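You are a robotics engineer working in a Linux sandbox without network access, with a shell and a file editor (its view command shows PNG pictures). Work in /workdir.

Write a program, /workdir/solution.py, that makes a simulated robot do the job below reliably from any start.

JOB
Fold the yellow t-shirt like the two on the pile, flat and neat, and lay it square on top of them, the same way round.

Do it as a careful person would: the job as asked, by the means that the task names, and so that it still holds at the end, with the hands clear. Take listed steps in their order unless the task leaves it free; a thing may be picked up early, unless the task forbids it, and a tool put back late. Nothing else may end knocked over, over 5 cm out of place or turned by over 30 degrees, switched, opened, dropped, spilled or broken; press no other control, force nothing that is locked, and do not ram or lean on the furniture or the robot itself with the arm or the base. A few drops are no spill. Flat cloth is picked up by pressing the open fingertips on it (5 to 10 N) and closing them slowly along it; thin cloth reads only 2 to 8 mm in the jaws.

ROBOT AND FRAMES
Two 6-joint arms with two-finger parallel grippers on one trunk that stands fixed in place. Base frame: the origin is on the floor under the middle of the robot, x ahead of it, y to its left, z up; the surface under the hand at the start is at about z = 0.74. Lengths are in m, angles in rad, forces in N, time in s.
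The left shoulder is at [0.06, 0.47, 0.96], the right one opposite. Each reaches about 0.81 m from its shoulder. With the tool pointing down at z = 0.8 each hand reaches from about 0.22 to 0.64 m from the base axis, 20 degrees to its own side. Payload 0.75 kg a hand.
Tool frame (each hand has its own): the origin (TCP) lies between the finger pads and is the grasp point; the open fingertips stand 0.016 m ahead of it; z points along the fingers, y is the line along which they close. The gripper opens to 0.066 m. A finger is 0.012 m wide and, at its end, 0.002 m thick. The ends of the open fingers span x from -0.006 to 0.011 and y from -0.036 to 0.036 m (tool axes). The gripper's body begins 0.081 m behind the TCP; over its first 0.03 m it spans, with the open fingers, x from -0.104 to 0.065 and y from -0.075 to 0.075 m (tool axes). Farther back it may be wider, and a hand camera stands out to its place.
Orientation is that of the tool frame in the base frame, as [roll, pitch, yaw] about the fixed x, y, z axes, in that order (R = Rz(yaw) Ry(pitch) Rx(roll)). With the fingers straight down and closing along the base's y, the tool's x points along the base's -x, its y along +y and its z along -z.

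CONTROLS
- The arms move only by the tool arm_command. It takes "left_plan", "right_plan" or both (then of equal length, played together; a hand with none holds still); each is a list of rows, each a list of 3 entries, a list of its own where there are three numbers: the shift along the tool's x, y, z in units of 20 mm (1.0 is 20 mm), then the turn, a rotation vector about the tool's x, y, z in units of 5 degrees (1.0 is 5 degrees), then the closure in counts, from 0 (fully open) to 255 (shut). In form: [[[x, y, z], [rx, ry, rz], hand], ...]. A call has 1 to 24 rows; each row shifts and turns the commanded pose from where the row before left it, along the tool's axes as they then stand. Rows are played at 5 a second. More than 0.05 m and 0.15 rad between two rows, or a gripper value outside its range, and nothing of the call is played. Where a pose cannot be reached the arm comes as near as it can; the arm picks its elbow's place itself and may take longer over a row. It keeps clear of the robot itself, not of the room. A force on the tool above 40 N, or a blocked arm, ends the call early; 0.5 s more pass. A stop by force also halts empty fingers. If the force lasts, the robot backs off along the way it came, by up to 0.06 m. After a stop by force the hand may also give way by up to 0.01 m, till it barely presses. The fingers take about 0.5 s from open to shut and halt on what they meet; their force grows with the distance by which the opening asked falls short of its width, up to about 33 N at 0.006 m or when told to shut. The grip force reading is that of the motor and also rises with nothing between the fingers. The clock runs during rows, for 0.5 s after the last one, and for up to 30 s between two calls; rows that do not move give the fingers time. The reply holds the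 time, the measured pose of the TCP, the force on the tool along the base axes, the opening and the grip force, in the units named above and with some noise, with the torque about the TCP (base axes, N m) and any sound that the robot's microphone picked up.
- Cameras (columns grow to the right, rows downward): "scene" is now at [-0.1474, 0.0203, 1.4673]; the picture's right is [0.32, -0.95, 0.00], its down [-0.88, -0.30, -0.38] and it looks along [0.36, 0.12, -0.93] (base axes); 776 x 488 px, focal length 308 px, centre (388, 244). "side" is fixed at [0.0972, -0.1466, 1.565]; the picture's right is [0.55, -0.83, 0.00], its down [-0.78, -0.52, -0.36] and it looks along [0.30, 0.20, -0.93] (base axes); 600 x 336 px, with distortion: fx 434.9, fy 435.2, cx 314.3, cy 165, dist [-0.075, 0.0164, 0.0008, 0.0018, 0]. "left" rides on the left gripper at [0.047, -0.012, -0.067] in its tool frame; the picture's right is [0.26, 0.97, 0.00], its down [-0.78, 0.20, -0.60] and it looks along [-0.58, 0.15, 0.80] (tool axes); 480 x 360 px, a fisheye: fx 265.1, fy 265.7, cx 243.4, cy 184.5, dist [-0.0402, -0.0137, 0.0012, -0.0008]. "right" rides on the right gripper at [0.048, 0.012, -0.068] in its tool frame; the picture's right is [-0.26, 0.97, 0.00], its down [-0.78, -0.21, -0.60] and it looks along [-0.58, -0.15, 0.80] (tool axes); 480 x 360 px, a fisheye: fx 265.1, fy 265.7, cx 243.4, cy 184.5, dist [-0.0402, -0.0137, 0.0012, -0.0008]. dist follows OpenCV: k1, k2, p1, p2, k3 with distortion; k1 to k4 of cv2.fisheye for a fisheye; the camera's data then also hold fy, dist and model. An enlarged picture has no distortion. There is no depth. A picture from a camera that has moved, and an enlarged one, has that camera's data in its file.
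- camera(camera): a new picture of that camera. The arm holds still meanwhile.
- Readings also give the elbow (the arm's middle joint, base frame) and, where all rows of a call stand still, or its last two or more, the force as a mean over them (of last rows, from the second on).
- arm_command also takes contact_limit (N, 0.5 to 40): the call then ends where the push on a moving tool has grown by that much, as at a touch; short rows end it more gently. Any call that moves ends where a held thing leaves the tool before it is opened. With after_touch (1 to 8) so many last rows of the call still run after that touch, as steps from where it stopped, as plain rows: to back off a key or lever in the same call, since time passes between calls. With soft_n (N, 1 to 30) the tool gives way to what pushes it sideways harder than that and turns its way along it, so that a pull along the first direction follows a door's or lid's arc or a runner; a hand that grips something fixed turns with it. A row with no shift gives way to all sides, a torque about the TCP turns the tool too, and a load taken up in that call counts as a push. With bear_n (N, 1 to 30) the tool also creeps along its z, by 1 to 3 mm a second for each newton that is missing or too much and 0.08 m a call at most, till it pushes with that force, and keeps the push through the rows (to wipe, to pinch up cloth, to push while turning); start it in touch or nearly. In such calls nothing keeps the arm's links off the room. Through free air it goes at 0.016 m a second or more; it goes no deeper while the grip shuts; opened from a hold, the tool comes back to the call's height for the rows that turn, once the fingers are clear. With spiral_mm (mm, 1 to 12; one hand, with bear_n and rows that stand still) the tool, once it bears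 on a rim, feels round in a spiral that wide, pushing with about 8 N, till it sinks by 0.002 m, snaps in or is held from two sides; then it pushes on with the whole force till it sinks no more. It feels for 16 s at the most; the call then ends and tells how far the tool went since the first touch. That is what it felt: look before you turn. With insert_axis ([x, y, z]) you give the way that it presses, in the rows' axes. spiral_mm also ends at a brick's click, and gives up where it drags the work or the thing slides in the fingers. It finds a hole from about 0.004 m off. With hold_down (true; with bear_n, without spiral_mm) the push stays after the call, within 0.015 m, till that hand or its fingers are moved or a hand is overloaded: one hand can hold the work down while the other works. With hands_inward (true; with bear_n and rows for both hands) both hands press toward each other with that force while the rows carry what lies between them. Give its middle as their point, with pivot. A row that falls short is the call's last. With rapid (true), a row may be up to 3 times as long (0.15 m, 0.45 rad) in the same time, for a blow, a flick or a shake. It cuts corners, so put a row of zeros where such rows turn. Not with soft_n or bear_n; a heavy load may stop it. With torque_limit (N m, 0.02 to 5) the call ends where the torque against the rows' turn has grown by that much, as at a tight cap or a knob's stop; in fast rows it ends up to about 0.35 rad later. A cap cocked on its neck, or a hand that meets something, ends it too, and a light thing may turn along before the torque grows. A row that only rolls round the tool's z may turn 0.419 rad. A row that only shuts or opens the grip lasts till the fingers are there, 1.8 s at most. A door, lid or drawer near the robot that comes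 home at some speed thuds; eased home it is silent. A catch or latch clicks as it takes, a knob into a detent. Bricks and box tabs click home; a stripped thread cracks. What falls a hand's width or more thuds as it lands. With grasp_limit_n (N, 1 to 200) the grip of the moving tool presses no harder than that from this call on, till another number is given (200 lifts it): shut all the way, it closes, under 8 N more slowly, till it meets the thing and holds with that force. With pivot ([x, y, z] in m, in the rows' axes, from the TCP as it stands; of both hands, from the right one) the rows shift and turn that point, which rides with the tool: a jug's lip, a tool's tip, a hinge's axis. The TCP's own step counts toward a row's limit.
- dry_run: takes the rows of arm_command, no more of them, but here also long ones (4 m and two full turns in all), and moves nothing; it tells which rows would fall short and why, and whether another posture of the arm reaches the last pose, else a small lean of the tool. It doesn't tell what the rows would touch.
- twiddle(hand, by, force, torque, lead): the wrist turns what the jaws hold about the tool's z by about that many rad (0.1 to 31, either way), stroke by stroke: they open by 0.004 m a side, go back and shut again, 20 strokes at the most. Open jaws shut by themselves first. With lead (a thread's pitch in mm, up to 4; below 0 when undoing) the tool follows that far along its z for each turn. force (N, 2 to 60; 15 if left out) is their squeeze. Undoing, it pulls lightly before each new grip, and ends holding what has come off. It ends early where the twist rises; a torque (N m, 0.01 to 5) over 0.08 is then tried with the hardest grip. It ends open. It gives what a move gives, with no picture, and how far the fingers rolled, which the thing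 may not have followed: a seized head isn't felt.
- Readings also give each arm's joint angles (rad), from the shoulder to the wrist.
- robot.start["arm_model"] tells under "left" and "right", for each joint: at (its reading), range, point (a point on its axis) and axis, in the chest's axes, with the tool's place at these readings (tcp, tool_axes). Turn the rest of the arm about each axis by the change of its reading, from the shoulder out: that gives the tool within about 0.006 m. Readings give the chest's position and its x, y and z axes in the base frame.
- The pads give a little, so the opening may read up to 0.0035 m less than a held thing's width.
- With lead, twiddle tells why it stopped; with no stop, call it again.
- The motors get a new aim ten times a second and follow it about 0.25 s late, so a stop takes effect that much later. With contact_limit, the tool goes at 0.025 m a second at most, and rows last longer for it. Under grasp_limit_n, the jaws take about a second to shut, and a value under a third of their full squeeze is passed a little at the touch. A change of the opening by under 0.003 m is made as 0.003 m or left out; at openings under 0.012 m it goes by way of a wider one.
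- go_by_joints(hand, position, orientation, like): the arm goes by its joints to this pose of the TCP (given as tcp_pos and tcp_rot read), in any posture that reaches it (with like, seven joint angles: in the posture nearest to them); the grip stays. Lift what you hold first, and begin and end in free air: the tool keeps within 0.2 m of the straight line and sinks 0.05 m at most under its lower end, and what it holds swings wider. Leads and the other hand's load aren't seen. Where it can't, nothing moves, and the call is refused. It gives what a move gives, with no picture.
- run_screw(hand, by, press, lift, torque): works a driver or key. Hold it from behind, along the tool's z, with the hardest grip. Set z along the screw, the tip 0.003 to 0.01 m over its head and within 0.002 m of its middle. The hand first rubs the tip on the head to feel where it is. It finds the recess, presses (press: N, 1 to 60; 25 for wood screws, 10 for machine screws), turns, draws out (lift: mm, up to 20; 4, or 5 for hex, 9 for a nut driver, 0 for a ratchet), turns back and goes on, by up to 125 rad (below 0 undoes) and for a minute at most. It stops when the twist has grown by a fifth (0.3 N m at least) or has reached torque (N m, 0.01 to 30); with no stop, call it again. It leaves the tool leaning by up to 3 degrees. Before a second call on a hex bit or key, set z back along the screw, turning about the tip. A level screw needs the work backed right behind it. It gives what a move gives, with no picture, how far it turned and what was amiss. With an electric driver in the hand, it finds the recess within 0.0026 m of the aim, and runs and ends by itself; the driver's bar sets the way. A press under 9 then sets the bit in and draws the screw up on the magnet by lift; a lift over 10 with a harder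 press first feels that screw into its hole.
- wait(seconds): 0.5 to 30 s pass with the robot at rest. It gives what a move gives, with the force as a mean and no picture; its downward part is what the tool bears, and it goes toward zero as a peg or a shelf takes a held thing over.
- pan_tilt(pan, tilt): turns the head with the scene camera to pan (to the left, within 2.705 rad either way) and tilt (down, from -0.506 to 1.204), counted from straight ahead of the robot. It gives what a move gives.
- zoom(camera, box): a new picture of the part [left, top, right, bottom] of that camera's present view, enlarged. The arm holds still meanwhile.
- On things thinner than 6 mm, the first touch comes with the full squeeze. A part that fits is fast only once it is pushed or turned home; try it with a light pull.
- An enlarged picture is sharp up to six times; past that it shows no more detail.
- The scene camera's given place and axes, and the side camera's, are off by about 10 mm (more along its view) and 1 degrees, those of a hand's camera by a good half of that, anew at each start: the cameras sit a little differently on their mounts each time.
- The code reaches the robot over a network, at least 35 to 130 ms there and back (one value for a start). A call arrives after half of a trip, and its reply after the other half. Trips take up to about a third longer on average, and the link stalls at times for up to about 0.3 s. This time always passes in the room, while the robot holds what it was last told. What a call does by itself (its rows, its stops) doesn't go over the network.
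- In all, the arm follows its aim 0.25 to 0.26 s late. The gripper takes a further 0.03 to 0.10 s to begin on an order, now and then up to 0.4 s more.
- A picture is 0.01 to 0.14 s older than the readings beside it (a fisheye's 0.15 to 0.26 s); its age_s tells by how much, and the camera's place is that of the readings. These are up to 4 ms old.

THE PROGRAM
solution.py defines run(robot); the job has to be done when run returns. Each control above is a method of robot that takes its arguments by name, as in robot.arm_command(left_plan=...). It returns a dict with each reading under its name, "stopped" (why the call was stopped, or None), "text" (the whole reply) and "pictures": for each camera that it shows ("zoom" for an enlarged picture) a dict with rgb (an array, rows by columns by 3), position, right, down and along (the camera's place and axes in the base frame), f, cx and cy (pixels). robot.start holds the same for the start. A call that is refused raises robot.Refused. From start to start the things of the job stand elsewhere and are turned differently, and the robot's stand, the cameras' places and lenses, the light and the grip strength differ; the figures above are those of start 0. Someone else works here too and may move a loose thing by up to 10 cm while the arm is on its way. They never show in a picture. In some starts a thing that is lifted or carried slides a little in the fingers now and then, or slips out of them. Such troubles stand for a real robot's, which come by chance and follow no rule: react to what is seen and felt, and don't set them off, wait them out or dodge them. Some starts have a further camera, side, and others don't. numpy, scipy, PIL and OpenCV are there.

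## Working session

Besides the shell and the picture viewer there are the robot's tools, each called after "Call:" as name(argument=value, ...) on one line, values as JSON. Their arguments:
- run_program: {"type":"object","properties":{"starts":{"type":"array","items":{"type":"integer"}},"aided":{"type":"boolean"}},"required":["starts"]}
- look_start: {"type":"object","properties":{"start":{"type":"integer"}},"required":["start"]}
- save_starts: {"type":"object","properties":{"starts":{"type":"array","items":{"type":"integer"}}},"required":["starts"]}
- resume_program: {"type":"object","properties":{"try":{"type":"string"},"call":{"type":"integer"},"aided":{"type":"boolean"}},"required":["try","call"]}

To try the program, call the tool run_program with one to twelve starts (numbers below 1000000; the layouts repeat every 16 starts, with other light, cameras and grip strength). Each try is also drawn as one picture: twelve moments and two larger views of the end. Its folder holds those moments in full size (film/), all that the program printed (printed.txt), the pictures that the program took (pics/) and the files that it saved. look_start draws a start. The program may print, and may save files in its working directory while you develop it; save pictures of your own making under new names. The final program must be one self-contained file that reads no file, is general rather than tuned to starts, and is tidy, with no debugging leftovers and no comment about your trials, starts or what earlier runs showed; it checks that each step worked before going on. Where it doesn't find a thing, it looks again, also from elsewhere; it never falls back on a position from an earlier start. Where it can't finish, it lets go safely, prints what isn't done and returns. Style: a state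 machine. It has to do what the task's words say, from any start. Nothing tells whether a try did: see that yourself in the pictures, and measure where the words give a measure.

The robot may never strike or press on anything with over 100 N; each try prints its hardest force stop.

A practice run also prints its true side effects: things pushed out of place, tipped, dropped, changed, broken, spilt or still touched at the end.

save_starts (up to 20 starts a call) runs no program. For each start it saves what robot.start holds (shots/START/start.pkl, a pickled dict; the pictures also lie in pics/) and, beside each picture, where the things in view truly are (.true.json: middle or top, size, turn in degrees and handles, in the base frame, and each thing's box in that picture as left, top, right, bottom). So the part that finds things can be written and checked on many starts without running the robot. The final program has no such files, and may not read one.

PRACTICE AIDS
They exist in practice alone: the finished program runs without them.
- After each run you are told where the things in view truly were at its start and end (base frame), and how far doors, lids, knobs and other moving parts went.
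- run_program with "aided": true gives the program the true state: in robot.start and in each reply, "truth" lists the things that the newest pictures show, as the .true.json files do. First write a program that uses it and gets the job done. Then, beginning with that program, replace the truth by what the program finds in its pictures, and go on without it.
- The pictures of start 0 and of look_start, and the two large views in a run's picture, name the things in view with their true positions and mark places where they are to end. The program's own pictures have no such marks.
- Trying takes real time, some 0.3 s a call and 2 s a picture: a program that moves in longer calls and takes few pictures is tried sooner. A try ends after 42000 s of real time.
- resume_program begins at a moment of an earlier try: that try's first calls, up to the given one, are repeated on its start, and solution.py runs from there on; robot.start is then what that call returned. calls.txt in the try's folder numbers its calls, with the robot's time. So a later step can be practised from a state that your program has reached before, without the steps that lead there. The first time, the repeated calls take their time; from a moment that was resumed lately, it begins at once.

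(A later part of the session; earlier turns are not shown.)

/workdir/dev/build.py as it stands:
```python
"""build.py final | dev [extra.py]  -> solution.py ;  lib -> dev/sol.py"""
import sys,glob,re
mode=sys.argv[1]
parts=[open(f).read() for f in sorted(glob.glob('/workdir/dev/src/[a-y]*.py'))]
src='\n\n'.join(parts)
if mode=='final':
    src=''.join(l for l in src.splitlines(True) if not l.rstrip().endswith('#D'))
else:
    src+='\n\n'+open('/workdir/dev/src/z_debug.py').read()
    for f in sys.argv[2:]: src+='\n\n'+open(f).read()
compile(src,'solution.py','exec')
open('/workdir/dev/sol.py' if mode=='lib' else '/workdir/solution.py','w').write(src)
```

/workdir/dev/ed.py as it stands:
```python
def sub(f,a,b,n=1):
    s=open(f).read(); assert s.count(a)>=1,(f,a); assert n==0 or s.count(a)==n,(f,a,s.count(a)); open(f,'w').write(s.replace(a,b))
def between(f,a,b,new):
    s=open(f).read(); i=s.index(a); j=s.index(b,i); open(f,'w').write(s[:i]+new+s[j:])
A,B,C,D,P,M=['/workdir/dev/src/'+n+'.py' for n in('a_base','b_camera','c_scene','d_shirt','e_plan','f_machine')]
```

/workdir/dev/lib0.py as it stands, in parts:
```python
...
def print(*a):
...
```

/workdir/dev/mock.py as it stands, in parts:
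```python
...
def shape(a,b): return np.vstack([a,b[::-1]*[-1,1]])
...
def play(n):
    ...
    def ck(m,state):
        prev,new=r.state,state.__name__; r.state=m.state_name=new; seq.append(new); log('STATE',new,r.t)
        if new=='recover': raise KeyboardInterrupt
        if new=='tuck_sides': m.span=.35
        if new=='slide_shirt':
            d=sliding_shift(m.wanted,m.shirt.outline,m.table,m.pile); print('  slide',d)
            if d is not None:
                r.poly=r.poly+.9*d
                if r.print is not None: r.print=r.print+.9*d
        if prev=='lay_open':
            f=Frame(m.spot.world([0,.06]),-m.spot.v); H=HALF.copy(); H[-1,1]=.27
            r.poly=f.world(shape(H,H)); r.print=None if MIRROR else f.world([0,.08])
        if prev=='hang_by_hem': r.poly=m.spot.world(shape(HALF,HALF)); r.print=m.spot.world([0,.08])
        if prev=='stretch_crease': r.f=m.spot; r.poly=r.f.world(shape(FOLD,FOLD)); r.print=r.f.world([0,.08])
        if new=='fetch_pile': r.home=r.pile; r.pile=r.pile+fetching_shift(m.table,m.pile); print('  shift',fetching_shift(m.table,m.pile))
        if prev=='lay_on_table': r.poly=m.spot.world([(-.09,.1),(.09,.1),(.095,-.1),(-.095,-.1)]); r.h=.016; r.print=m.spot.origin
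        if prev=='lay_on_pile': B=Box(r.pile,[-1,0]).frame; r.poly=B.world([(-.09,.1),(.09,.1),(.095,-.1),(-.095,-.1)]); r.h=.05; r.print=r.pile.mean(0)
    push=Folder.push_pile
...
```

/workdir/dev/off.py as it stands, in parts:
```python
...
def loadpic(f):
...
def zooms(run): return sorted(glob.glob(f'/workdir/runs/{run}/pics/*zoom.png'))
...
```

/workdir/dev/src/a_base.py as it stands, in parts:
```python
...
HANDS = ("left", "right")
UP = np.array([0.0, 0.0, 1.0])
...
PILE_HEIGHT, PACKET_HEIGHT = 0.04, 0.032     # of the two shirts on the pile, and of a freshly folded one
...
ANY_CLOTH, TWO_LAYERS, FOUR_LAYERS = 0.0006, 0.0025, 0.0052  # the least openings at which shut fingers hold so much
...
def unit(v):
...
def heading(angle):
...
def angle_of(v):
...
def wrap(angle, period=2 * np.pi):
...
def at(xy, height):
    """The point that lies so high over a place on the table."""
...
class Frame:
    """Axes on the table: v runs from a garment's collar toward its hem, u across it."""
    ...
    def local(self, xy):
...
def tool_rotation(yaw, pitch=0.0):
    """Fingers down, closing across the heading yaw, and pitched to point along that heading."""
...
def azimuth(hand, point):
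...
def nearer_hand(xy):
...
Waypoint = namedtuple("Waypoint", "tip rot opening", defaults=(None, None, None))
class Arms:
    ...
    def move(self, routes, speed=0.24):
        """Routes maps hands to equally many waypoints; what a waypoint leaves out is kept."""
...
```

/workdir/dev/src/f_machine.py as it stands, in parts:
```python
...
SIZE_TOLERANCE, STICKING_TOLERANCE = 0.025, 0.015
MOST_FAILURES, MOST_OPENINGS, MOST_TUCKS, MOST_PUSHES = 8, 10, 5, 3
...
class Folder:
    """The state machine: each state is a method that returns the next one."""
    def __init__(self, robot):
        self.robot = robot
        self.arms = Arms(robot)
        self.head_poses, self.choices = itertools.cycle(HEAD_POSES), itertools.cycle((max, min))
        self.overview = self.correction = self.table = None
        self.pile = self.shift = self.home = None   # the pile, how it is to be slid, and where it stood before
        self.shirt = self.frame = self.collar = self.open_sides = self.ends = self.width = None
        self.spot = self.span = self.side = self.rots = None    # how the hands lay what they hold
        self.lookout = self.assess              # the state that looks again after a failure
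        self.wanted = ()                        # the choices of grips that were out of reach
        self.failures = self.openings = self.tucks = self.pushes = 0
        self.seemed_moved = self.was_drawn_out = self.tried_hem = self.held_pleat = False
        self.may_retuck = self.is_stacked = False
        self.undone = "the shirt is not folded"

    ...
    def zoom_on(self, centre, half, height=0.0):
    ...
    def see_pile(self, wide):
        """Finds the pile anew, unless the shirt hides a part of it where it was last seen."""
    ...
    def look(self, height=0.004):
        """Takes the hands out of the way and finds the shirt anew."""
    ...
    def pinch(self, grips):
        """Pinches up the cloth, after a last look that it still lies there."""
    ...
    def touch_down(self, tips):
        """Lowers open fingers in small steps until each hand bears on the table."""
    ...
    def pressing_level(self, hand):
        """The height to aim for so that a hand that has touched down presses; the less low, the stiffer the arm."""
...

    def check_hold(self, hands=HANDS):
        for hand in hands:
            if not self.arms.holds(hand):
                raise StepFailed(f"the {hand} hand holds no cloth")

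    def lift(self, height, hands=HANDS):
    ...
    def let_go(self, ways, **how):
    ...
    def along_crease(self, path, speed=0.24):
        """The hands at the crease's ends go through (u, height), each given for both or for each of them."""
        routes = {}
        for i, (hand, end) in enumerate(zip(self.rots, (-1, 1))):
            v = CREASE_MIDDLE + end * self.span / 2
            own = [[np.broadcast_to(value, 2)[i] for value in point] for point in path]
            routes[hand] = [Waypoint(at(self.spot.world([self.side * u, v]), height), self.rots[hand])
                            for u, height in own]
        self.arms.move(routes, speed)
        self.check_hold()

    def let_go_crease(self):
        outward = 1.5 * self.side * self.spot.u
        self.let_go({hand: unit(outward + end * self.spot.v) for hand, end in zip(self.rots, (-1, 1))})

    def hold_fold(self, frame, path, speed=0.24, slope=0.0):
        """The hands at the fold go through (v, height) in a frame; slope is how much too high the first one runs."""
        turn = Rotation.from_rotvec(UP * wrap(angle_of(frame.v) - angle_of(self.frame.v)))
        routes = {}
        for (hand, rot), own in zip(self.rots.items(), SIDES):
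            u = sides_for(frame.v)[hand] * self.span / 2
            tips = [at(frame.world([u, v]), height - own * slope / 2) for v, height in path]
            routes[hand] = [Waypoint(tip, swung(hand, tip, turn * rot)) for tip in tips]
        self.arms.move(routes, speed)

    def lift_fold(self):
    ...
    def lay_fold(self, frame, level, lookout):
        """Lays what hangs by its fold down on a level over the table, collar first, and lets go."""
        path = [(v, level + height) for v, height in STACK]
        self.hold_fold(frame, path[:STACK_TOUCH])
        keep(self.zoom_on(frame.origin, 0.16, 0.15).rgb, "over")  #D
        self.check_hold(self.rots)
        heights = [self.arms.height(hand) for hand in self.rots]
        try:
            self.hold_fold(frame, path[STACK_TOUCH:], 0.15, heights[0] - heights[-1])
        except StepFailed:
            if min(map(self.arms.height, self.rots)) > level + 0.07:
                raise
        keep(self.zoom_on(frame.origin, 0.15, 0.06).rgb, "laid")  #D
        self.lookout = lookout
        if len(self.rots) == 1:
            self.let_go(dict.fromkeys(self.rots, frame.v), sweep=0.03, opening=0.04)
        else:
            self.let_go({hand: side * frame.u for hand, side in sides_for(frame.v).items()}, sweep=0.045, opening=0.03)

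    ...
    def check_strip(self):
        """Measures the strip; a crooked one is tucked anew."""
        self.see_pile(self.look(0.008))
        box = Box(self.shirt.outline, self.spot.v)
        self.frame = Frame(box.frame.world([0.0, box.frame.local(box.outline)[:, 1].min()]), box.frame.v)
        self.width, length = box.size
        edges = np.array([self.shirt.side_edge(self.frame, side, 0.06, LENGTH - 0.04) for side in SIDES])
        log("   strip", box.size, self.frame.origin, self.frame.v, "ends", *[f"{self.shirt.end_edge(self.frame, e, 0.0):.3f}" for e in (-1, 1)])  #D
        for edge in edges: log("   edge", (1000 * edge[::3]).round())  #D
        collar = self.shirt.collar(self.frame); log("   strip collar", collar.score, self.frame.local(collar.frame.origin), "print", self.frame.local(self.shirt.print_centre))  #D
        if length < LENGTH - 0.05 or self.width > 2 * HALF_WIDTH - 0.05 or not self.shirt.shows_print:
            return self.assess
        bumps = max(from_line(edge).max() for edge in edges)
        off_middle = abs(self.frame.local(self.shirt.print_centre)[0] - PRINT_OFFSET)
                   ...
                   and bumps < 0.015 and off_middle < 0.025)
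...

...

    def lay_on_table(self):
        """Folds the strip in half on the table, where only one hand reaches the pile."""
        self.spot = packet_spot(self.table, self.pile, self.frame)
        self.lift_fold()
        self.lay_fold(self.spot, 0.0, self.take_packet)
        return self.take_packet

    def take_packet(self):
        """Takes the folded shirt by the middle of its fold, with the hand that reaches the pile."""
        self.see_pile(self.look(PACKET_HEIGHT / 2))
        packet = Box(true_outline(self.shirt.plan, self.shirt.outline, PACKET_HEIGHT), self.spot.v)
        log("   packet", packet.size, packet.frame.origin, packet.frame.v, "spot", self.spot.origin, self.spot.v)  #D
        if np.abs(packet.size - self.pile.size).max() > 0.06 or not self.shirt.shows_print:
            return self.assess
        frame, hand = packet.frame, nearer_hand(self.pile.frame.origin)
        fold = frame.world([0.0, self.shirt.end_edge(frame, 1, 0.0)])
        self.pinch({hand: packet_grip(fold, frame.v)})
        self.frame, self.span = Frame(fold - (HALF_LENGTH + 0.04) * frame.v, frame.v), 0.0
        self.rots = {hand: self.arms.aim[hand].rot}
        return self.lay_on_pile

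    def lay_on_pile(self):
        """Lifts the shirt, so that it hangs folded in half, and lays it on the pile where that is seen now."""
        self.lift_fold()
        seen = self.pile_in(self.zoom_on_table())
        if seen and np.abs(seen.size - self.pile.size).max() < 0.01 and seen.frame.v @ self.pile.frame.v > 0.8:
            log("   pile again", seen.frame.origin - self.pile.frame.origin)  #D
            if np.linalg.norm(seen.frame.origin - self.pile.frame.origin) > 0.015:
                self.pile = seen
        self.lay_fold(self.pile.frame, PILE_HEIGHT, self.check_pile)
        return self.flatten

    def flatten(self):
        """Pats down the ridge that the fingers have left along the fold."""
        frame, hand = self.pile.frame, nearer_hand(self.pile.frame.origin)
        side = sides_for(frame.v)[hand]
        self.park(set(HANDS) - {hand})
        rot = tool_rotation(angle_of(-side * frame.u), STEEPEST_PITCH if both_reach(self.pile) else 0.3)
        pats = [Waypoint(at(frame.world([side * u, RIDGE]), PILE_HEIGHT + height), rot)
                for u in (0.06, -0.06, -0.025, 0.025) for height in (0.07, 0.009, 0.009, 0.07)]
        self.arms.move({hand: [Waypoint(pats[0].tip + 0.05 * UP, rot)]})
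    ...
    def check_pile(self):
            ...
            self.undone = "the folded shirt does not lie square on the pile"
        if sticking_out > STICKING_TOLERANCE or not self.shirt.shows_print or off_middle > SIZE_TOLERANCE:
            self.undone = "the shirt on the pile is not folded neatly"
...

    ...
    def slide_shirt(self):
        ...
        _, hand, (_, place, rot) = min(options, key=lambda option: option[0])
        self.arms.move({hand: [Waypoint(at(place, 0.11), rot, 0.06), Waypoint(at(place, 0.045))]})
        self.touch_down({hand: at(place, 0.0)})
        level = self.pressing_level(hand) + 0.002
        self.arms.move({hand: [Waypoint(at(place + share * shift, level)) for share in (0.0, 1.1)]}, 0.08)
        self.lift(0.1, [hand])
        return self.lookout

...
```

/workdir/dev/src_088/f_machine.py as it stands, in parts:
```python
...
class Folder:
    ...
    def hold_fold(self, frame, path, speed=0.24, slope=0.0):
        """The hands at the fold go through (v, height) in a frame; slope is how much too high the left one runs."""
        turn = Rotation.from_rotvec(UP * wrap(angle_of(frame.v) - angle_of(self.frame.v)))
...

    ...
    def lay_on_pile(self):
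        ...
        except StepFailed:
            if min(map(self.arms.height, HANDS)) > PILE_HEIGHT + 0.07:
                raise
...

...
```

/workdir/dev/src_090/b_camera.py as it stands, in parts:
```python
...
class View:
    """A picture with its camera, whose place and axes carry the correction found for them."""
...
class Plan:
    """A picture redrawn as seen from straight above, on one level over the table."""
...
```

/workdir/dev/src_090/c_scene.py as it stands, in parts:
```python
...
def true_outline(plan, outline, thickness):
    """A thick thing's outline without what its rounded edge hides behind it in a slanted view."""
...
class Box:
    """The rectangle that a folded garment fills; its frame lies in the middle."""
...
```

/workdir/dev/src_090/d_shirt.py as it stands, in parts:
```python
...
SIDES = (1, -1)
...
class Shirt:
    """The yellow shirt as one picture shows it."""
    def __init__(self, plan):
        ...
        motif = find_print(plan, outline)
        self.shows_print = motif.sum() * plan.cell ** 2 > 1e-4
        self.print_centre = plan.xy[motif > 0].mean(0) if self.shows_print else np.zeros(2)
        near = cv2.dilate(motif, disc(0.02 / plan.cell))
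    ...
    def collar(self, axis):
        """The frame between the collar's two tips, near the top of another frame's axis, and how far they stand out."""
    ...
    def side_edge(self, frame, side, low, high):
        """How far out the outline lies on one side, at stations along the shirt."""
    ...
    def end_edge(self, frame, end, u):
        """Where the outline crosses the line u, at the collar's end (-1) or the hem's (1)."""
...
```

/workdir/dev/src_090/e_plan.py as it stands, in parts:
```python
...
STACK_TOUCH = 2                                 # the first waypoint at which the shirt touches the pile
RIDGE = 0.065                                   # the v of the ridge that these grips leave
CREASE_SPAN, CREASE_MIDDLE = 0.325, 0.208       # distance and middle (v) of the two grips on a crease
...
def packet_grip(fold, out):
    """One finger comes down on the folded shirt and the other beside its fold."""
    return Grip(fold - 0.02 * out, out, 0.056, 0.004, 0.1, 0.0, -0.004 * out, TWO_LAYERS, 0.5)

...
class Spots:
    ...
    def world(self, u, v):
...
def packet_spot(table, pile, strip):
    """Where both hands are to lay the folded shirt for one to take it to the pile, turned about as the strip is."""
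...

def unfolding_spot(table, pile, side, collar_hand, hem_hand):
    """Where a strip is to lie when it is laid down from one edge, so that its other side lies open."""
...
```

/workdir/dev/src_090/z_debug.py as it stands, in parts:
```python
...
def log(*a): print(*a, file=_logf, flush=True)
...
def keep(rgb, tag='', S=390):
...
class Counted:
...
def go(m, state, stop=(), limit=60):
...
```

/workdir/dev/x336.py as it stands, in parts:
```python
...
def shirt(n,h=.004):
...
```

```bash
cd /workdir/dev; cat > e7.py <<'EOF'
from ed import *
between(M, "    def lay_on_table(self):", "    def lay_on_pile(self):", '''    def lay_on_table(self):
        """Folds the strip in half on the table, where only one hand reaches the pile."""
        self.spot = packet_spot(self.table, self.pile, self.frame)
        self.lift_fold()
        self.lay_fold(self.spot, 0.0, self.check_packet)
        return self.check_packet

    def check_packet(self):
        """Measures the folded shirt on the table, and sees whether its fold faces the pile's collar."""
        self.see_pile(self.look(PACKET_HEIGHT / 2))
        packet, pile = Box(true_outline(self.shirt.plan, self.shirt.outline, PACKET_HEIGHT), self.spot.v), self.pile
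        log("   packet", packet.size, pile.frame.local(packet.frame.origin), packet.frame.v, "spot", self.spot.origin, self.spot.v)  #D
        if np.abs(packet.size - pile.size).max() > 0.06 or not self.shirt.shows_print:
            return self.assess
        self.frame = packet.frame
        off_place = np.linalg.norm(pile.frame.local(packet.frame.origin) + [0.0, BESIDE_PILE])
        is_ready = off_place < 0.03 and packet.frame.v @ pile.frame.v > 0.95
        return self.draw_on_pile if is_ready or self.pushes >= MOST_PUSHES else self.slide_packet

    def slide_packet(self):
        """Slides the folded shirt round the pile to that place, under the open fingertips of one hand."""
        hand, frames = nearer_hand(self.pile.frame.origin), way_round(self.pile, self.frame)
        lead = 0.03 * unit(frames[0].local(frames[1].origin))
        middle = frames[len(frames) // 2]
        yaw = azimuth(hand, middle.origin) - angle_of(middle.v)
        self.pushes, self.spot = self.pushes + 1, frames[-1]
        self.slide(hand, [(frame.world(lead), tool_rotation(yaw + angle_of(frame.v), 0.4)) for frame in frames])
        return self.check_packet

    def draw_on_pile(self):
        """Takes the folded shirt by the middle of its fold and draws it onto the pile; hanging, it would pleat."""
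        frame, pile, hand = self.frame, self.pile.frame, nearer_hand(self.pile.frame.origin)
        self.pinch({hand: packet_grip(frame.world([0.0, self.shirt.end_edge(frame, 1, 0.0)]), frame.v)})
        rot = Rotation.from_rotvec(UP * wrap(angle_of(pile.v) - angle_of(frame.v))) * self.arms.aim[hand].rot
        self.lift(0.07, [hand])
        keep(self.zoom_on(pile.world([0, -0.1]), 0.2, 0.06).rgb, "lifted")  #D
        self.arms.move({hand: [Waypoint(at(pile.world([0.0, v]), PILE_HEIGHT + height), rot)
                               for v, height in DRAW]}, 0.1)
        keep(self.zoom_on(pile.origin, 0.15, 0.06).rgb, "laid")  #D
        self.check_hold([hand])
        self.lookout = self.check_pile
        self.let_go({hand: pile.v}, sweep=0.03, opening=0.04)
        return self.flatten

''')
sub(M, """        if len(self.rots) == 1:
            self.let_go(dict.fromkeys(self.rots, frame.v), sweep=0.03, opening=0.04)
        else:
            self.let_go({hand""", "        self.let_go({hand")
sub(M, """        self.check_hold(self.rots)
        heights = [self.arms.height(hand) for hand in self.rots]
""", """        self.check_hold()
        slope = self.arms.height("left") - self.arms.height("right")
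""")
sub(M, "0.15, heights[0] - heights[-1])", "0.15, slope)")
sub(M, "min(map(self.arms.height, self.rots))", "min(map(self.arms.height, HANDS))")
sub(M, "slope is how much too high the first one runs", "slope is how much too high the left one runs")
sub(M, """        self.arms.move({hand: [Waypoint(at(place, 0.11), rot, 0.06), Waypoint(at(place, 0.045))]})
        self.touch_down({hand: at(place, 0.0)})
        level = self.pressing_level(hand) + 0.002
        self.arms.move({hand: [Waypoint(at(place + share * shift, level)) for share in (0.0, 1.1)]}, 0.08)
        self.lift(0.1, [hand])
""", """        self.slide(hand, [(place, rot), (place + 1.1 * shift, rot)])
""")
sub(M, "    def check_hold(self, hands=HANDS):", '''    def slide(self, hand, path):
        """Presses the open fingertips on the cloth and takes it along through poses, each given as (place, rot)."""
        place, rot = path[0]
        self.arms.move({hand: [Waypoint(at(place, 0.11), rot, 0.06), Waypoint(at(place, 0.045))]})
        self.touch_down({hand: at(place, 0.0)})
        level = self.pressing_level(hand) + 0.002
        self.arms.move({hand: [Waypoint(at(place, level), rot) for place, rot in path]}, 0.08)
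        self.lift(0.1, [hand])

    def check_hold(self, hands=HANDS):''')
sub(P, "TWO_LAYERS, 0.5)", "TWO_LAYERS, 0.2)")
sub(P, "RIDGE = 0.065 ", """# One hand's way as (v, height) over the pile's middle when it draws the folded shirt onto it.
DRAW = [(-0.12, 0.05), (0.02, 0.05), (0.055, 0.03)]
BESIDE_PILE = 0.255                             # how far from the pile's middle the folded shirt lies before that
RIDGE = 0.065 """)
sub(P, "def unfolding_spot(", '''def way_round(pile, packet):
    """Frames from that of the folded shirt, round the pile, to where its fold faces the pile's collar."""
    way, shares = packet.origin - pile.frame.origin, np.linspace(0, 1, 9)
    bearings = angle_of(way) + shares * wrap(angle_of(-pile.frame.v) - angle_of(way))
    turns = angle_of(packet.v) + shares * wrap(angle_of(pile.frame.v) - angle_of(packet.v))
    distances = np.interp(shares, (0, 1), (np.linalg.norm(way), BESIDE_PILE))
    return [Frame(pile.frame.origin + distance * heading(bearing), heading(turn))
            for distance, bearing, turn in zip(distances, bearings, turns)]


def unfolding_spot(''')
sub(D, """        self.shows_print = motif.sum() * plan.cell ** 2 > 1e-4
""", """        self.print_area = motif.sum() * plan.cell ** 2
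        self.shows_print = self.print_area > 1e-4
""")
EOF
PYTHONPATH=. python3 e7.py; grep -n "RIDGE =" -B8 -A3 src/e_plan.py; ls x_*.py; sed -n '86,100p' ../runs/090_start330/calls.txt
cat > x_pr.py <<'EOF'
from off import *
for d in sorted(glob.glob('/workdir/runs/090_*')):
    out=[]
    for f in zooms(d.split('/')[-1])[-12:]:
        v=View(loadpic(f))
        if v.focal<700: continue
        for h in (.008,):
            c=v.place(np.array(v.rgb.shape[1::-1])/2,0)
            try: S=Shirt(Plan(v,c,.24,.002,h))
            except NotFound: continue
            if S.shows_print and S.area>.025: out.append(f'{os.path.basename(f)[:3]}:{S.area:.3f}/{S.print_area*1e4:.1f}')
    print(d[-3:],*out)
EOF
python3 build.py lib x_par.py; python3 x_pr.py
```

```text
11-# Their way as (u, height) when they hold a strip's edge and lay its other side open.
12-UNFOLD = [(-0.2, 0.34), (-0.22, 0.3), (0.04, 0.045)]
13-# Their way as (v, height) over the pile's middle when they hold the strip by its fold.
14-STACK = [(-0.117, 0.223), (-0.117, 0.188), (-0.115, 0.163), (-0.091, 0.14), (0.035, 0.05), (0.06, 0.028)]
15-STACK_TOUCH = 2                                 # the first waypoint at which the shirt touches the pile
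16-# One hand's way as (v, height) over the pile's middle when it draws the folded shirt onto it.
17-DRAW = [(-0.12, 0.05), (0.02, 0.05), (0.055, 0.03)]
18-BESIDE_PILE = 0.255                             # how far from the pile's middle the folded shirt lies before that
19:RIDGE = 0.065                                   # the v of the ridge that these grips leave
20-CREASE_SPAN, CREASE_MIDDLE = 0.325, 0.208       # distance and middle (v) of the two grips on a crease
21-CREASE_SLACK, FOLD_SLACK = 0.5, 0.3
22-PILE_ROOM = 0.04                                # that a grip needs beside the pile
x_cal.py
x_e.py
x_par.py
x_run.py
x_slide.py
x_spots.py
x_var.py
86 126.4 s arm_command
87 128.1 s arm_command
88 131.3 s arm_command
89 133.2 s arm_command
90 137.0 s arm_command
91 137.2 s zoom
92 137.4 s zoom
93 137.6 s zoom
94 141.4 s arm_command
95 141.5 s zoom
96 142.8 s arm_command
97 143.7 s arm_command
98 144.5 s arm_command
99 148.2 s arm_command
100 150.0 s arm_command
326 036:0.094/14.6 039:0.069/7.4 062:0.062/27.9 065:0.056/27.5 092:0.039/37.0
327 067:0.060/25.4 076:0.060/25.2 080:0.055/25.4 110:0.038/33.4 118:0.039/34.3
328 035:0.093/14.5 039:0.073/13.8 061:0.050/24.8 064:0.046/24.6 089:0.032/30.2
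329 093:0.106/25.5 096:0.054/25.4 115:0.052/22.9 119:0.050/22.6 156:0.032/38.7
330 088:0.070/31.5 092:0.049/17.0 112:0.036/30.5 136:0.039/23.6
331 060:0.055/26.7 068:0.055/26.8 072:0.050/26.7 102:0.036/33.2 109:0.036/33.0
332 067:0.051/24.7 075:0.051/24.8 079:0.047/24.5 101:0.030/35.1 108:0.030/35.0
333 034:0.100/10.2 038:0.052/6.6 061:0.057/29.4 064:0.052/29.3 086:0.037/35.8
334 045:0.087/31.4 049:0.047/20.6 070:0.059/29.9 073:0.056/29.6 096:0.036/41.9
335 035:0.073/25.0 039:0.051/24.8 060:0.057/22.2 063:0.054/22.3 088:0.036/29.8
336 304:0.046/13.6 307:0.046/13.9 336:0.064/4.8
337 125:0.059/28.1 133:0.059/28.3 137:0.054/28.2 156:0.035/39.5 163:0.035/40.3
```

```bash
cd /workdir/dev; cat > e7.py <<'EOF'
from ed import *
sub(P, "RIDGE = 0.065                                   # the v of the ridge that these grips leave\n", "")
sub(P, "# One hand's way as (v, height)", "RIDGE = 0.065                                   # the v of the ridge that these grips leave\n# One hand's way as (v, height)")
sub(M, "self.ends = self.width = None", "self.ends = self.width = self.print_area = None")
sub(M, "        self.width, length = box.size\n", "        (self.width, length), self.print_area = box.size, self.shirt.print_area\n")
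sub(M, "        if sticking_out > STICKING_TOLERANCE or not self.shirt.shows_print or off_middle > SIZE_TOLERANCE:",
 "        is_pleated = self.shirt.print_area < 0.8 * self.print_area\n        log('   print', self.shirt.print_area / self.print_area)  #D\n        if sticking_out > STICKING_TOLERANCE or is_pleated or off_middle > SIZE_TOLERANCE:")
EOF
PYTHONPATH=. python3 e7.py; cat > x_e.py <<'EOF'
PILES=1
def run(robot):
    m=Folder(Counted(robot,90)); m.lookout=m.check_packet; m.spot=Frame([.54,-.13],heading(np.radians(215))); m.print_area=30e-4
    go(m,m.survey,stop=('assess',),limit=110)
EOF
sed -i "s/^        if prev=='lay_on_pile':/        if prev=='slide_packet': r.poly=m.spot.world([(-.09,.1),(.09,.1),(.095,-.1),(-.095,-.1)]); r.print=m.spot.origin\n        if prev in('lay_on_pile','draw_on_pile'):/" mock.py
python3 build.py lib x_par.py; : > ../tmp/log.txt; timeout 200 python3 mock.py 10; sed -n '/STATE check_packet/,$p' ../tmp/log.txt | cut -c1-220; python3 build.py dev x_e.py
```

```text
open_heap failed: the shirt lies out of reach
  slide [-0.043  0.025]
The shirt lies folded on the pile.
10 t=172 reach 0.0002 gap -0.010 assess choose open_h spread lay_op assess hang_b stretc tuck_s check_ take_s lay_on check_ slide_ check_ draw_o flatte check_ finish {('pile', 'open_heap', 'right'): np.float64(0.001), ('gap', 'take_strip'): np.float64(0.01)} [0.66 0.07] [-0.82 -0.57]
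STATE check_packet 123.39999999999998
  . t=127.0 real=6 n=15 l:[0.24 0.5  1.01] lag[0 0 0] F[0 0 0] o=32.1 r:[ 0.24 -0.5   1.01] lag[0 0 0] F[0 0 0] o=32.1
   pile ends [28.397 30.308 33.629 31.719] [0. 0. 4. 0.]
   pile ends [25.749 29.829 33.163 29.084] [0. 0. 4. 0.]
   packet [0.181 0.194] [-0.272 -0.012] [-0.819 -0.574] spot [ 0.54 -0.13] [-0.819 -0.574]
STATE slide_packet 126.99999999999997
  . t=130.2 real=7 n=13 r:[ 0.556 -0.152  0.785] lag[0 0 0] F[0 0 0] o=60.0
  . t=131.4 real=7 n=3 r:[ 0.556 -0.152  0.747] lag[0 0 0] F[0 0 0] o=60.0
  . t=132.2 real=7 n=1 r:[ 0.556 -0.152  0.742] lag[0 0 0] F[0 0 0] o=60.0
  . t=133.0 real=7 n=1 r:[ 0.556 -0.152  0.738] lag[0 0 0] F[0 0 0] o=60.0
   depth right 0.0110
  . t=138.4 real=7 n=24 r:[ 0.598 -0.427  0.729] lag[0 0 0] F[0 0 0] o=60.0
  . t=140.8 real=7 n=9 r:[ 0.535 -0.518  0.729] lag[0 0 0] F[0 0 0] o=60.0
  . t=142.0 real=7 n=3 r:[ 0.535 -0.518  0.84 ] lag[0 0 0] F[0 0 0] o=60.0
STATE check_packet 141.99999999999997
  . t=144.4 real=7 n=9 l:[0.24 0.5  1.01] lag[0 0 0] F[0 0 0] o=32.1 r:[ 0.24 -0.5   1.01] lag[0 0 0] F[0 0 0] o=32.1
   pile ends [28.397 30.308 33.629 31.719] [0. 0. 4. 0.]
   pile ends [25.749 29.829 33.163 29.084] [0. 0. 4. 0.]
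   packet [0.187 0.184] [-0.    -0.252] [-0.772  0.636] spot [ 0.551 -0.493] [-0.772  0.636]
STATE draw_on_pile 144.39999999999998
   pinch right meet [ 0.488 -0.441] place [ 0.485 -0.438] cost 0.24 fingers [ 0.126  0.153 -0.98 ] y [-0.772  0.636  0.   ]
  . t=146.6 real=8 n=8 r:[ 0.485 -0.438  0.785] lag[0 0 0] F[0 0 0] o=56.2
  . t=147.8 real=8 n=3 r:[ 0.485 -0.438  0.747] lag[0 0 0] F[0 0 0] o=56.2
  . t=148.6 real=8 n=1 r:[ 0.485 -0.438  0.742] lag[0 0 0] F[0 0 0] o=56.2
  . t=149.4 real=8 n=1 r:[ 0.485 -0.438  0.738] lag[0 0 0] F[0 0 0] o=56.2
   roll right -0.0 T[0, 0, 0]
   depth right 0.0110
  . t=151.8 real=8 n=9 r:[ 0.488 -0.441  0.77 ] lag[0 0 0] F[0 0 0] o=3.0
  . t=152.6 real=8 n=1 r:[ 0.488 -0.441  0.81 ] lag[0 0 0] F[0 0 0] o=3.0
  . t=155.8 real=8 n=13 r:[ 0.312 -0.296  0.81 ] lag[0 0 0] F[0 0 0] o=3.0
  . t=157.6 real=8 n=6 r:[ 0.289 -0.277  0.89 ] lag[0 0 0] F[0 0 0] o=40.1
STATE flatten 157.6
  . t=158.6 real=8 n=2 l:[0.24 0.5  1.01] lag[0 0 0] F[0 0 0] o=32.1
  . t=159.6 real=8 n=2 r:[ 0.266 -0.336  0.9  ] lag[0 0 0] F[0 0 0] o=40.1
  . t=165.0 real=8 n=24 r:[ 0.32  -0.271  0.85 ] lag[0 0 0] F[0 0 0] o=40.1
  . t=169.0 real=8 n=17 r:[ 0.289 -0.309  0.85 ] lag[0 0 0] F[0 0 0] o=40.1
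STATE check_pile 169.0
  . t=171.0 real=8 n=7 l:[0.24 0.5  1.01] lag[0 0 0] F[0 0 0] o=32.1 r:[ 0.24 -0.5   1.01] lag[0 0 0] F[0 0 0] o=32.1
   result size [0.023 0.018] low [-0.011 -0.003] high [0.012 0.014] turn -0.0 out 0.002
   packet edges L [93. 93. 92. 92. 92. 91. 91. 91.] R [94. 94. 93. 92. 91. 91. 90. 90.] ends [[-95, -95, -94], [103, 103, 104]] print [0. 4.]
   print 0.967642526964561
STATE finish 171.0
  . t=172.0 real=8 n=2 l:[0.24 0.5  1.01] lag[0 0 0] F[0 0 0] o=32.1 r:[ 0.24 -0.5   1.01] lag[0 0 0] F[0 0 0] o=32.1
```

Call:
resume_program(try="090_start330", call=90, aided=true)

```text
start 330: the program ran to its end; ended at 235 s after 63 calls; force stops 0; side effects: none; picture: runs/091_start330/film.png
truly, at the start (base frame, m): yellow t-shirt middle [0.506, -0.108, 0.763], its own corners (two of the hem, then the upper outer ends) [[0.456, -0.032, 0.742], [0.426, -0.118, 0.755], [0.444, -0.191, 0.751], [0.589, -0.039, 0.741]], the middle of its top edge [0.513, -0.22, 0.755], 24% lying open; folded blue t-shirt middle [0.356, -0.332, 0.77], turned -130.0 degrees; folded red t-shirt middle [0.365, -0.331, 0.75], turned -133.0 degrees
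truly, at the end (base frame, m): yellow t-shirt middle [0.356, -0.344, 0.791], its own corners (two of the hem, then the upper outer ends) [[0.428, -0.39, 0.772], [0.366, -0.437, 0.768], [0.362, -0.386, 0.795], [0.389, -0.385, 0.788]], the middle of its top edge [0.394, -0.428, 0.762], 29% lying open; folded blue t-shirt middle [0.334, -0.309, 0.77], turned -134.0 degrees; folded red t-shirt middle [0.365, -0.331, 0.75], turned -133.0 degrees
The shirt lies folded on the pile.
```

```bash
cd /workdir; cut -c1-250 runs/091_start330/log.txt | grep -v "pile ends\|camera" | sed -n '5,200p'; python3 dev/vs.py 4 390 091_start330:all
```

```text
STATE check_packet call=98 t=146.2 real=646
  . t=149.8 real=647 n=13 l:[0.242 0.499 1.007] lag[ 2 -1 -3] F[ 0  1 -6] o=32.1 r:[ 0.238 -0.5    1.007] lag[-2  0 -3] F[ 1  0 -5] o=32.1
   piles [('folded b', [0.356, -0.332, 0.77], -130.0), ('folded r', [0.365, -0.331, 0.75], -133.0)]
   truth look [[0.56, -0.078, 0.752], [0.608, -0.115, 0.751], [0.553, -0.135, 0.765], [0.556, -0.115, 0.752]] [0.607, -0.089, 0.742] open 0.29 top 0.783 corners [[0.411, -0.139], [0.521, -0.257], [0.646, -0.138], [0.532, -0.018]]
   packet [0.179 0.187] [-0.257 -0.008] [-0.676 -0.737] spot [ 0.54 -0.13] [-0.819 -0.574]
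STATE slide_packet call=102 t=149.8 real=650
  . t=154.2 real=651 n=13 r:[ 0.536 -0.159  0.782] lag[-2 -8 -3] F[3 2 4] o=59.9
  . t=155.5 real=656 n=3 r:[ 0.537 -0.158  0.747] lag[ 0 -6  0] F[-6 -4 10] o=59.7
  . t=156.3 real=664 n=1 r:[ 0.538 -0.157  0.746] lag[ 1 -6  4] F[-8 -5 12] o=59.7
  . t=157.2 real=671 n=1 r:[ 0.539 -0.156  0.745] lag[ 2 -5  7] F[-6 -4 15] o=59.7
   depth right 0.0079
  . t=162.6 real=724 n=24 r:[ 0.578 -0.409  0.75 ] lag[ 5  8 11] F[11  4  8] o=59.4
  . t=165.1 real=746 n=9 r:[ 0.523 -0.499  0.752] lag[13  6 13] F[10  4 12] o=59.1
  . t=166.3 real=755 n=3 r:[ 0.499 -0.51   0.829] lag[-11  -5 -11] F[-2  0 -8] o=59.9
STATE check_packet call=109 t=166.3 real=755
  . t=169.0 real=756 n=10 l:[0.243 0.499 1.01 ] lag[ 3 -1  0] F[ 1  0 -1] o=32.1 r:[ 0.236 -0.501  1.006] lag[-4 -1 -4] F[ 0  1 -6] o=32.1
   piles [('folded b', [0.356, -0.332, 0.77], -130.0), ('folded r', [0.365, -0.331, 0.75], -133.0)]
   truth look [[0.592, -0.517, 0.748], [0.552, -0.577, 0.75], [0.53, -0.523, 0.757], [0.553, -0.517, 0.748]] [0.58, -0.572, 0.742] open 0.29 top 0.777 corners [[0.515, -0.378], [0.404, -0.5], [0.533, -0.616], [0.645, -0.479]]
   packet [0.183 0.171] [ 0.011 -0.217] [-0.766  0.643] spot [ 0.532 -0.485] [-0.749  0.663]
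STATE slide_packet call=113 t=169.0 real=759
  . t=172.7 real=761 n=9 r:[ 0.52  -0.488  0.789] lag[-3 -6  4] F[2 0 5] o=59.9
  . t=173.9 real=766 n=3 r:[ 0.518 -0.486  0.75 ] lag[-5 -4  3] F[-4  0  7] o=59.9
  . t=174.8 real=772 n=1 r:[ 0.52  -0.486  0.749] lag[-3 -4  7] F[-8  1 14] o=59.9
   depth right 0.0082
  . t=177.3 real=795 n=9 r:[ 0.556 -0.501  0.749] lag[-2 -1  6] F[-11   2  12] o=59.7
  . t=178.6 real=805 n=3 r:[ 0.549 -0.503  0.827] lag[ -9  -4 -13] F[-1  0 -7] o=59.9
STATE check_packet call=118 t=178.6 real=805
  . t=181.1 real=806 n=9 l:[0.243 0.499 1.01 ] lag[ 3 -1  0] F[ 1  1 -1] o=32.1 r:[ 0.236 -0.501  1.006] lag[-4 -1 -4] F[ 0  1 -4] o=32.1
   piles [('folded b', [0.356, -0.332, 0.77], -130.0), ('folded r', [0.365, -0.331, 0.75], -133.0)]
   truth look [[0.625, -0.521, 0.748], [0.592, -0.587, 0.75], [0.566, -0.536, 0.755], [0.587, -0.526, 0.747]] [0.619, -0.578, 0.742] open 0.29 top 0.778 corners [[0.532, -0.393], [0.436, -0.525], [0.576, -0.627], [0.673, -0.478]]
   packet [0.181 0.174] [ 0.004 -0.248] [-0.862  0.508] spot [ 0.532 -0.485] [-0.749  0.663]
STATE draw_on_pile call=122 t=181.1 real=809
   pinch right meet [ 0.459 -0.445] place [ 0.455 -0.443] cost 0.29 fingers [ 0.101  0.171 -0.98 ] y [-0.862  0.508  0.   ]
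  . t=184.4 real=810 n=7 r:[ 0.446 -0.45   0.787] lag[-10  -7   2] F[-5 -1  3] o=55.9
  . t=185.8 real=815 n=3 r:[ 0.453 -0.445  0.748] lag[-9 -7  1] F[-8 -1  4] o=55.9
  . t=186.7 real=822 n=1 r:[ 0.455 -0.444  0.744] lag[-7 -6  2] F[-8 -1  6] o=55.9
  . t=187.6 real=829 n=1 r:[ 0.458 -0.444  0.743] lag[-4 -6  5] F[-9  0 14] o=55.6
   roll right -0.0 T[-0.22, 0.08, 0.08]
   depth right 0.0060
  . t=190.1 real=854 n=9 r:[ 0.457 -0.446  0.761] lag[-9 -6 -9] F[ 0 -1 -7] o=1.4
   RETRY ['right']
  . t=192.5 real=884 n=9 r:[ 0.457 -0.443  0.749] lag[-4 -5 -7] F[ 9  0 -8] o=55.6
  . t=193.4 real=890 n=1 r:[ 0.456 -0.444  0.749] lag[-6 -6 -7] F[ 9  0 -7] o=55.6
  . t=194.6 real=897 n=3 r:[ 0.459 -0.445  0.747] lag[-6 -5  0] F[-5 -1  5] o=55.6
  . t=195.5 real=903 n=1 r:[ 0.46  -0.445  0.742] lag[-6 -5  0] F[-6  1  7] o=55.6
  . t=196.3 real=909 n=1 r:[ 0.461 -0.445  0.741] lag[-4 -5  3] F[-9  1 13] o=55.4
   roll right -3.6 T[-0.21, 0.13, 0.04]
   depth right 0.0060
  . t=204.3 real=968 n=9 r:[ 0.46  -0.447  0.762] lag[-9 -5 -8] F[ 4  0 -6] o=1.9
   RETRY ['right']
  . t=206.8 real=988 n=9 r:[ 0.46  -0.446  0.75 ] lag[-5 -6 -6] F[ 9  0 -7] o=56.2
  . t=207.7 real=993 n=1 r:[ 0.459 -0.446  0.756] lag[-7 -6  0] F[-8  0  4] o=56.2
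  . t=208.9 real=998 n=3 r:[ 0.461 -0.446  0.748] lag[-7 -4  1] F[-7  0  4] o=56.2
  . t=209.8 real=1004 n=1 r:[ 0.463 -0.446  0.745] lag[-6 -4  3] F[-7  0  6] o=55.9
  . t=210.6 real=1011 n=1 r:[ 0.465 -0.446  0.744] lag[-4 -4  6] F[-8  0 14] o=55.6
   roll right 3.2 T[-0.23, 0.09, 0.05]
   depth right 0.0072
  . t=213.1 real=1032 n=9 r:[ 0.463 -0.45   0.76 ] lag[ -9  -6 -10] F[-2  0 -7] o=4.3
  . t=213.9 real=1039 n=1 r:[ 0.463 -0.45   0.8  ] lag[ -9  -6 -10] F[-2  0 -6] o=4.3
  . t=217.6 real=1070 n=14 r:[ 0.299 -0.286  0.81 ] lag[-1 -6  0] F[4 1 5] o=4.3
  . t=219.6 real=1082 n=6 r:[ 0.272 -0.267  0.88 ] lag[ -5  -8 -10] F[ 0 -1 -6] o=40.2
STATE flatten call=145 t=219.6 real=1082
  . t=220.6 real=1083 n=2 l:[0.243 0.499 1.011] lag[ 3 -1  1] F[0 0 0] o=32.1
  . t=221.7 real=1083 n=2 r:[ 0.252 -0.321  0.897] lag[-1 -3 -3] F[5 4 3] o=40.2
  . t=227.2 real=1101 n=24 r:[ 0.327 -0.237  0.839] lag[ -5  -9 -11] F[-1  0 -7] o=40.2
  . t=231.6 real=1116 n=19 r:[ 0.269 -0.3    0.844] lag[-7 -8 -6] F[ 0 -2 -7] o=40.2
STATE check_pile call=149 t=231.6 real=1116
  . t=233.7 real=1117 n=7 l:[0.243 0.499 1.011] lag[ 3 -1  1] F[0 0 0] o=32.1 r:[ 0.236 -0.505  1.003] lag[-4 -5 -7] F[-3  1 -5] o=32.4
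   piles [('folded b', [0.334, -0.309, 0.77], -134.0), ('folded r', [0.365, -0.331, 0.75], -133.0)]
   truth look [[0.428, -0.39, 0.772], [0.366, -0.437, 0.768], [0.362, -0.386, 0.795], [0.389, -0.385, 0.788]] [0.394, -0.428, 0.762] open 0.29 top 0.813 corners [[0.237, -0.324], [0.332, -0.465], [0.481, -0.357], [0.364, -0.233]]
   TRUE on pile: corners [[78.0, 59.0], [114.0, -107.0], [-68.0, -139.0], [-76.0, 31.0]] centre [ 10. -40.] neck [  44. -126.] own [[-7.0, -124.0], [70.0, -112.0], [36.0, -74.0], [16.0, -92.0]] top 0.813 pile [0.334, -0.309, 0.77] -134.0
   result size [0.02  0.003] low [ 0.001 -0.   ] high [0.021 0.003] turn -16.0 out 0.008
   packet edges L [76. 79. 82. 84. 86. 85. 79. 54.] R [ 93. 113. 110. 102.  95.  91.  85.  79.] ends [[-97, -95, -66], [63, 85, 97]] print [ 11. -19.]
   print 1.00625
STATE finish call=152 t=233.7 real=1118
  . t=235.1 real=1119 n=2 l:[0.243 0.499 1.011] lag[ 3 -1  1] F[0 1 0] o=32.1 r:[ 0.236 -0.505  1.004] lag[-4 -5 -6] F[-2  2 -5] o=32.4
```

View /workdir/tmp/a.jpg

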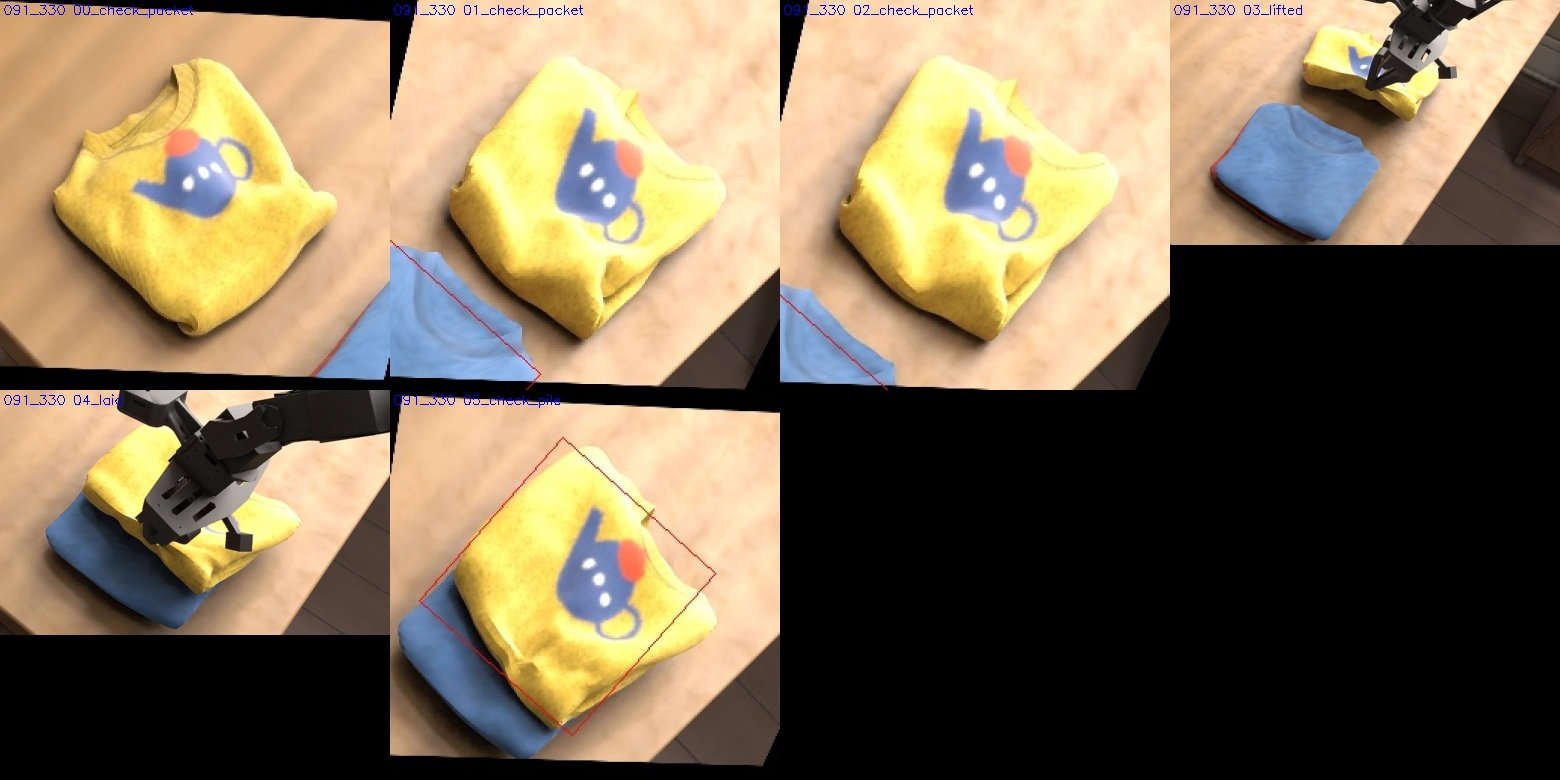

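```bash
cd /workdir/dev; cat > e7.py <<'EOF'
from ed import *
between(M, "        frame, pile, hand = self.frame, self.pile.frame, nearer", "        self.lift(0.07, [hand])", '''        pile, hand = self.pile.frame, nearer_hand(self.pile.frame.origin)
        frame = Frame(self.frame.origin, pile.v)
        u = np.mean([side * self.shirt.side_edge(frame, side, 0.02, 0.06) for side in SIDES])
        self.pinch({hand: packet_grip(frame.world([u, self.shirt.end_edge(frame, 1, u)]), frame.v)})
''')
sub(M, """        self.lift(0.07, [hand])
        keep(self.zoom_on(pile.world([0, -0.1]), 0.2, 0.06).rgb, "lifted")  #D
        self.arms.move({hand: [Waypoint(at(pile.world([0.0, v]), PILE_HEIGHT + height), rot)
                               for v, height in DRAW]}, 0.1)
""", """        self.lift(0.07, [hand])
        self.arms.move({hand: [Waypoint(at(pile.world([0.0, v]), PILE_HEIGHT + height)) for v, height in DRAW]}, 0.12)
""")
sub(P, "DRAW = [(-0.12, 0.05), (0.02, 0.05), (0.055, 0.03)]", "DRAW = [(-0.14, 0.1), (-0.06, 0.13), (-0.015, 0.125), (0.04, 0.065), (0.06, 0.03)]")
sub(P, "0.056, 0.004, 0.1, 0.0, -0.004 * out, TWO_LAYERS, 0.2)", "0.056, 0.004, 0.1, 0.1, -0.004 * out, TWO_LAYERS, 0.2)")
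EOF
PYTHONPATH=. python3 e7.py; sed -n '/def draw_on_pile/,/def lay_on_pile/p' src/f_machine.py; python3 build.py dev x_e.py
```

```text
    def draw_on_pile(self):
        """Takes the folded shirt by the middle of its fold and draws it onto the pile; hanging, it would pleat."""
        pile, hand = self.pile.frame, nearer_hand(self.pile.frame.origin)
        frame = Frame(self.frame.origin, pile.v)
        u = np.mean([side * self.shirt.side_edge(frame, side, 0.02, 0.06) for side in SIDES])
        self.pinch({hand: packet_grip(frame.world([u, self.shirt.end_edge(frame, 1, u)]), frame.v)})
        self.lift(0.07, [hand])
        self.arms.move({hand: [Waypoint(at(pile.world([0.0, v]), PILE_HEIGHT + height)) for v, height in DRAW]}, 0.12)
        keep(self.zoom_on(pile.origin, 0.15, 0.06).rgb, "laid")  #D
        self.check_hold([hand])
        self.lookout = self.check_pile
        self.let_go({hand: pile.v}, sweep=0.03, opening=0.04)
        return self.flatten

    def lay_on_pile(self):
```

Call:
resume_program(try="090_start330", call=90, aided=true)

```text
start 330: the program ran to its end; ended at 243 s after 63 calls; force stops 1, the hardest at 41 N; side effects: none; picture: runs/092_start330/film.png
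truly, at the start (base frame, m): yellow t-shirt middle [0.506, -0.108, 0.763], its own corners (two of the hem, then the upper outer ends) [[0.456, -0.032, 0.742], [0.426, -0.118, 0.755], [0.444, -0.191, 0.751], [0.589, -0.039, 0.741]], the middle of its top edge [0.513, -0.22, 0.755], 24% lying open; folded blue t-shirt middle [0.356, -0.332, 0.77], turned -130.0 degrees; folded red t-shirt middle [0.365, -0.331, 0.75], turned -133.0 degrees
truly, at the end (base frame, m): yellow t-shirt middle [0.366, -0.329, 0.795], its own corners (two of the hem, then the upper outer ends) [[0.449, -0.344, 0.794], [0.408, -0.411, 0.792], [0.385, -0.361, 0.795], [0.407, -0.353, 0.795]], the middle of its top edge [0.441, -0.404, 0.795], 28% lying open; folded blue t-shirt middle [0.353, -0.329, 0.77], turned -131.0 degrees; folded red t-shirt middle [0.364, -0.33, 0.75], turned -133.0 degrees
The shirt lies folded on the pile.
```

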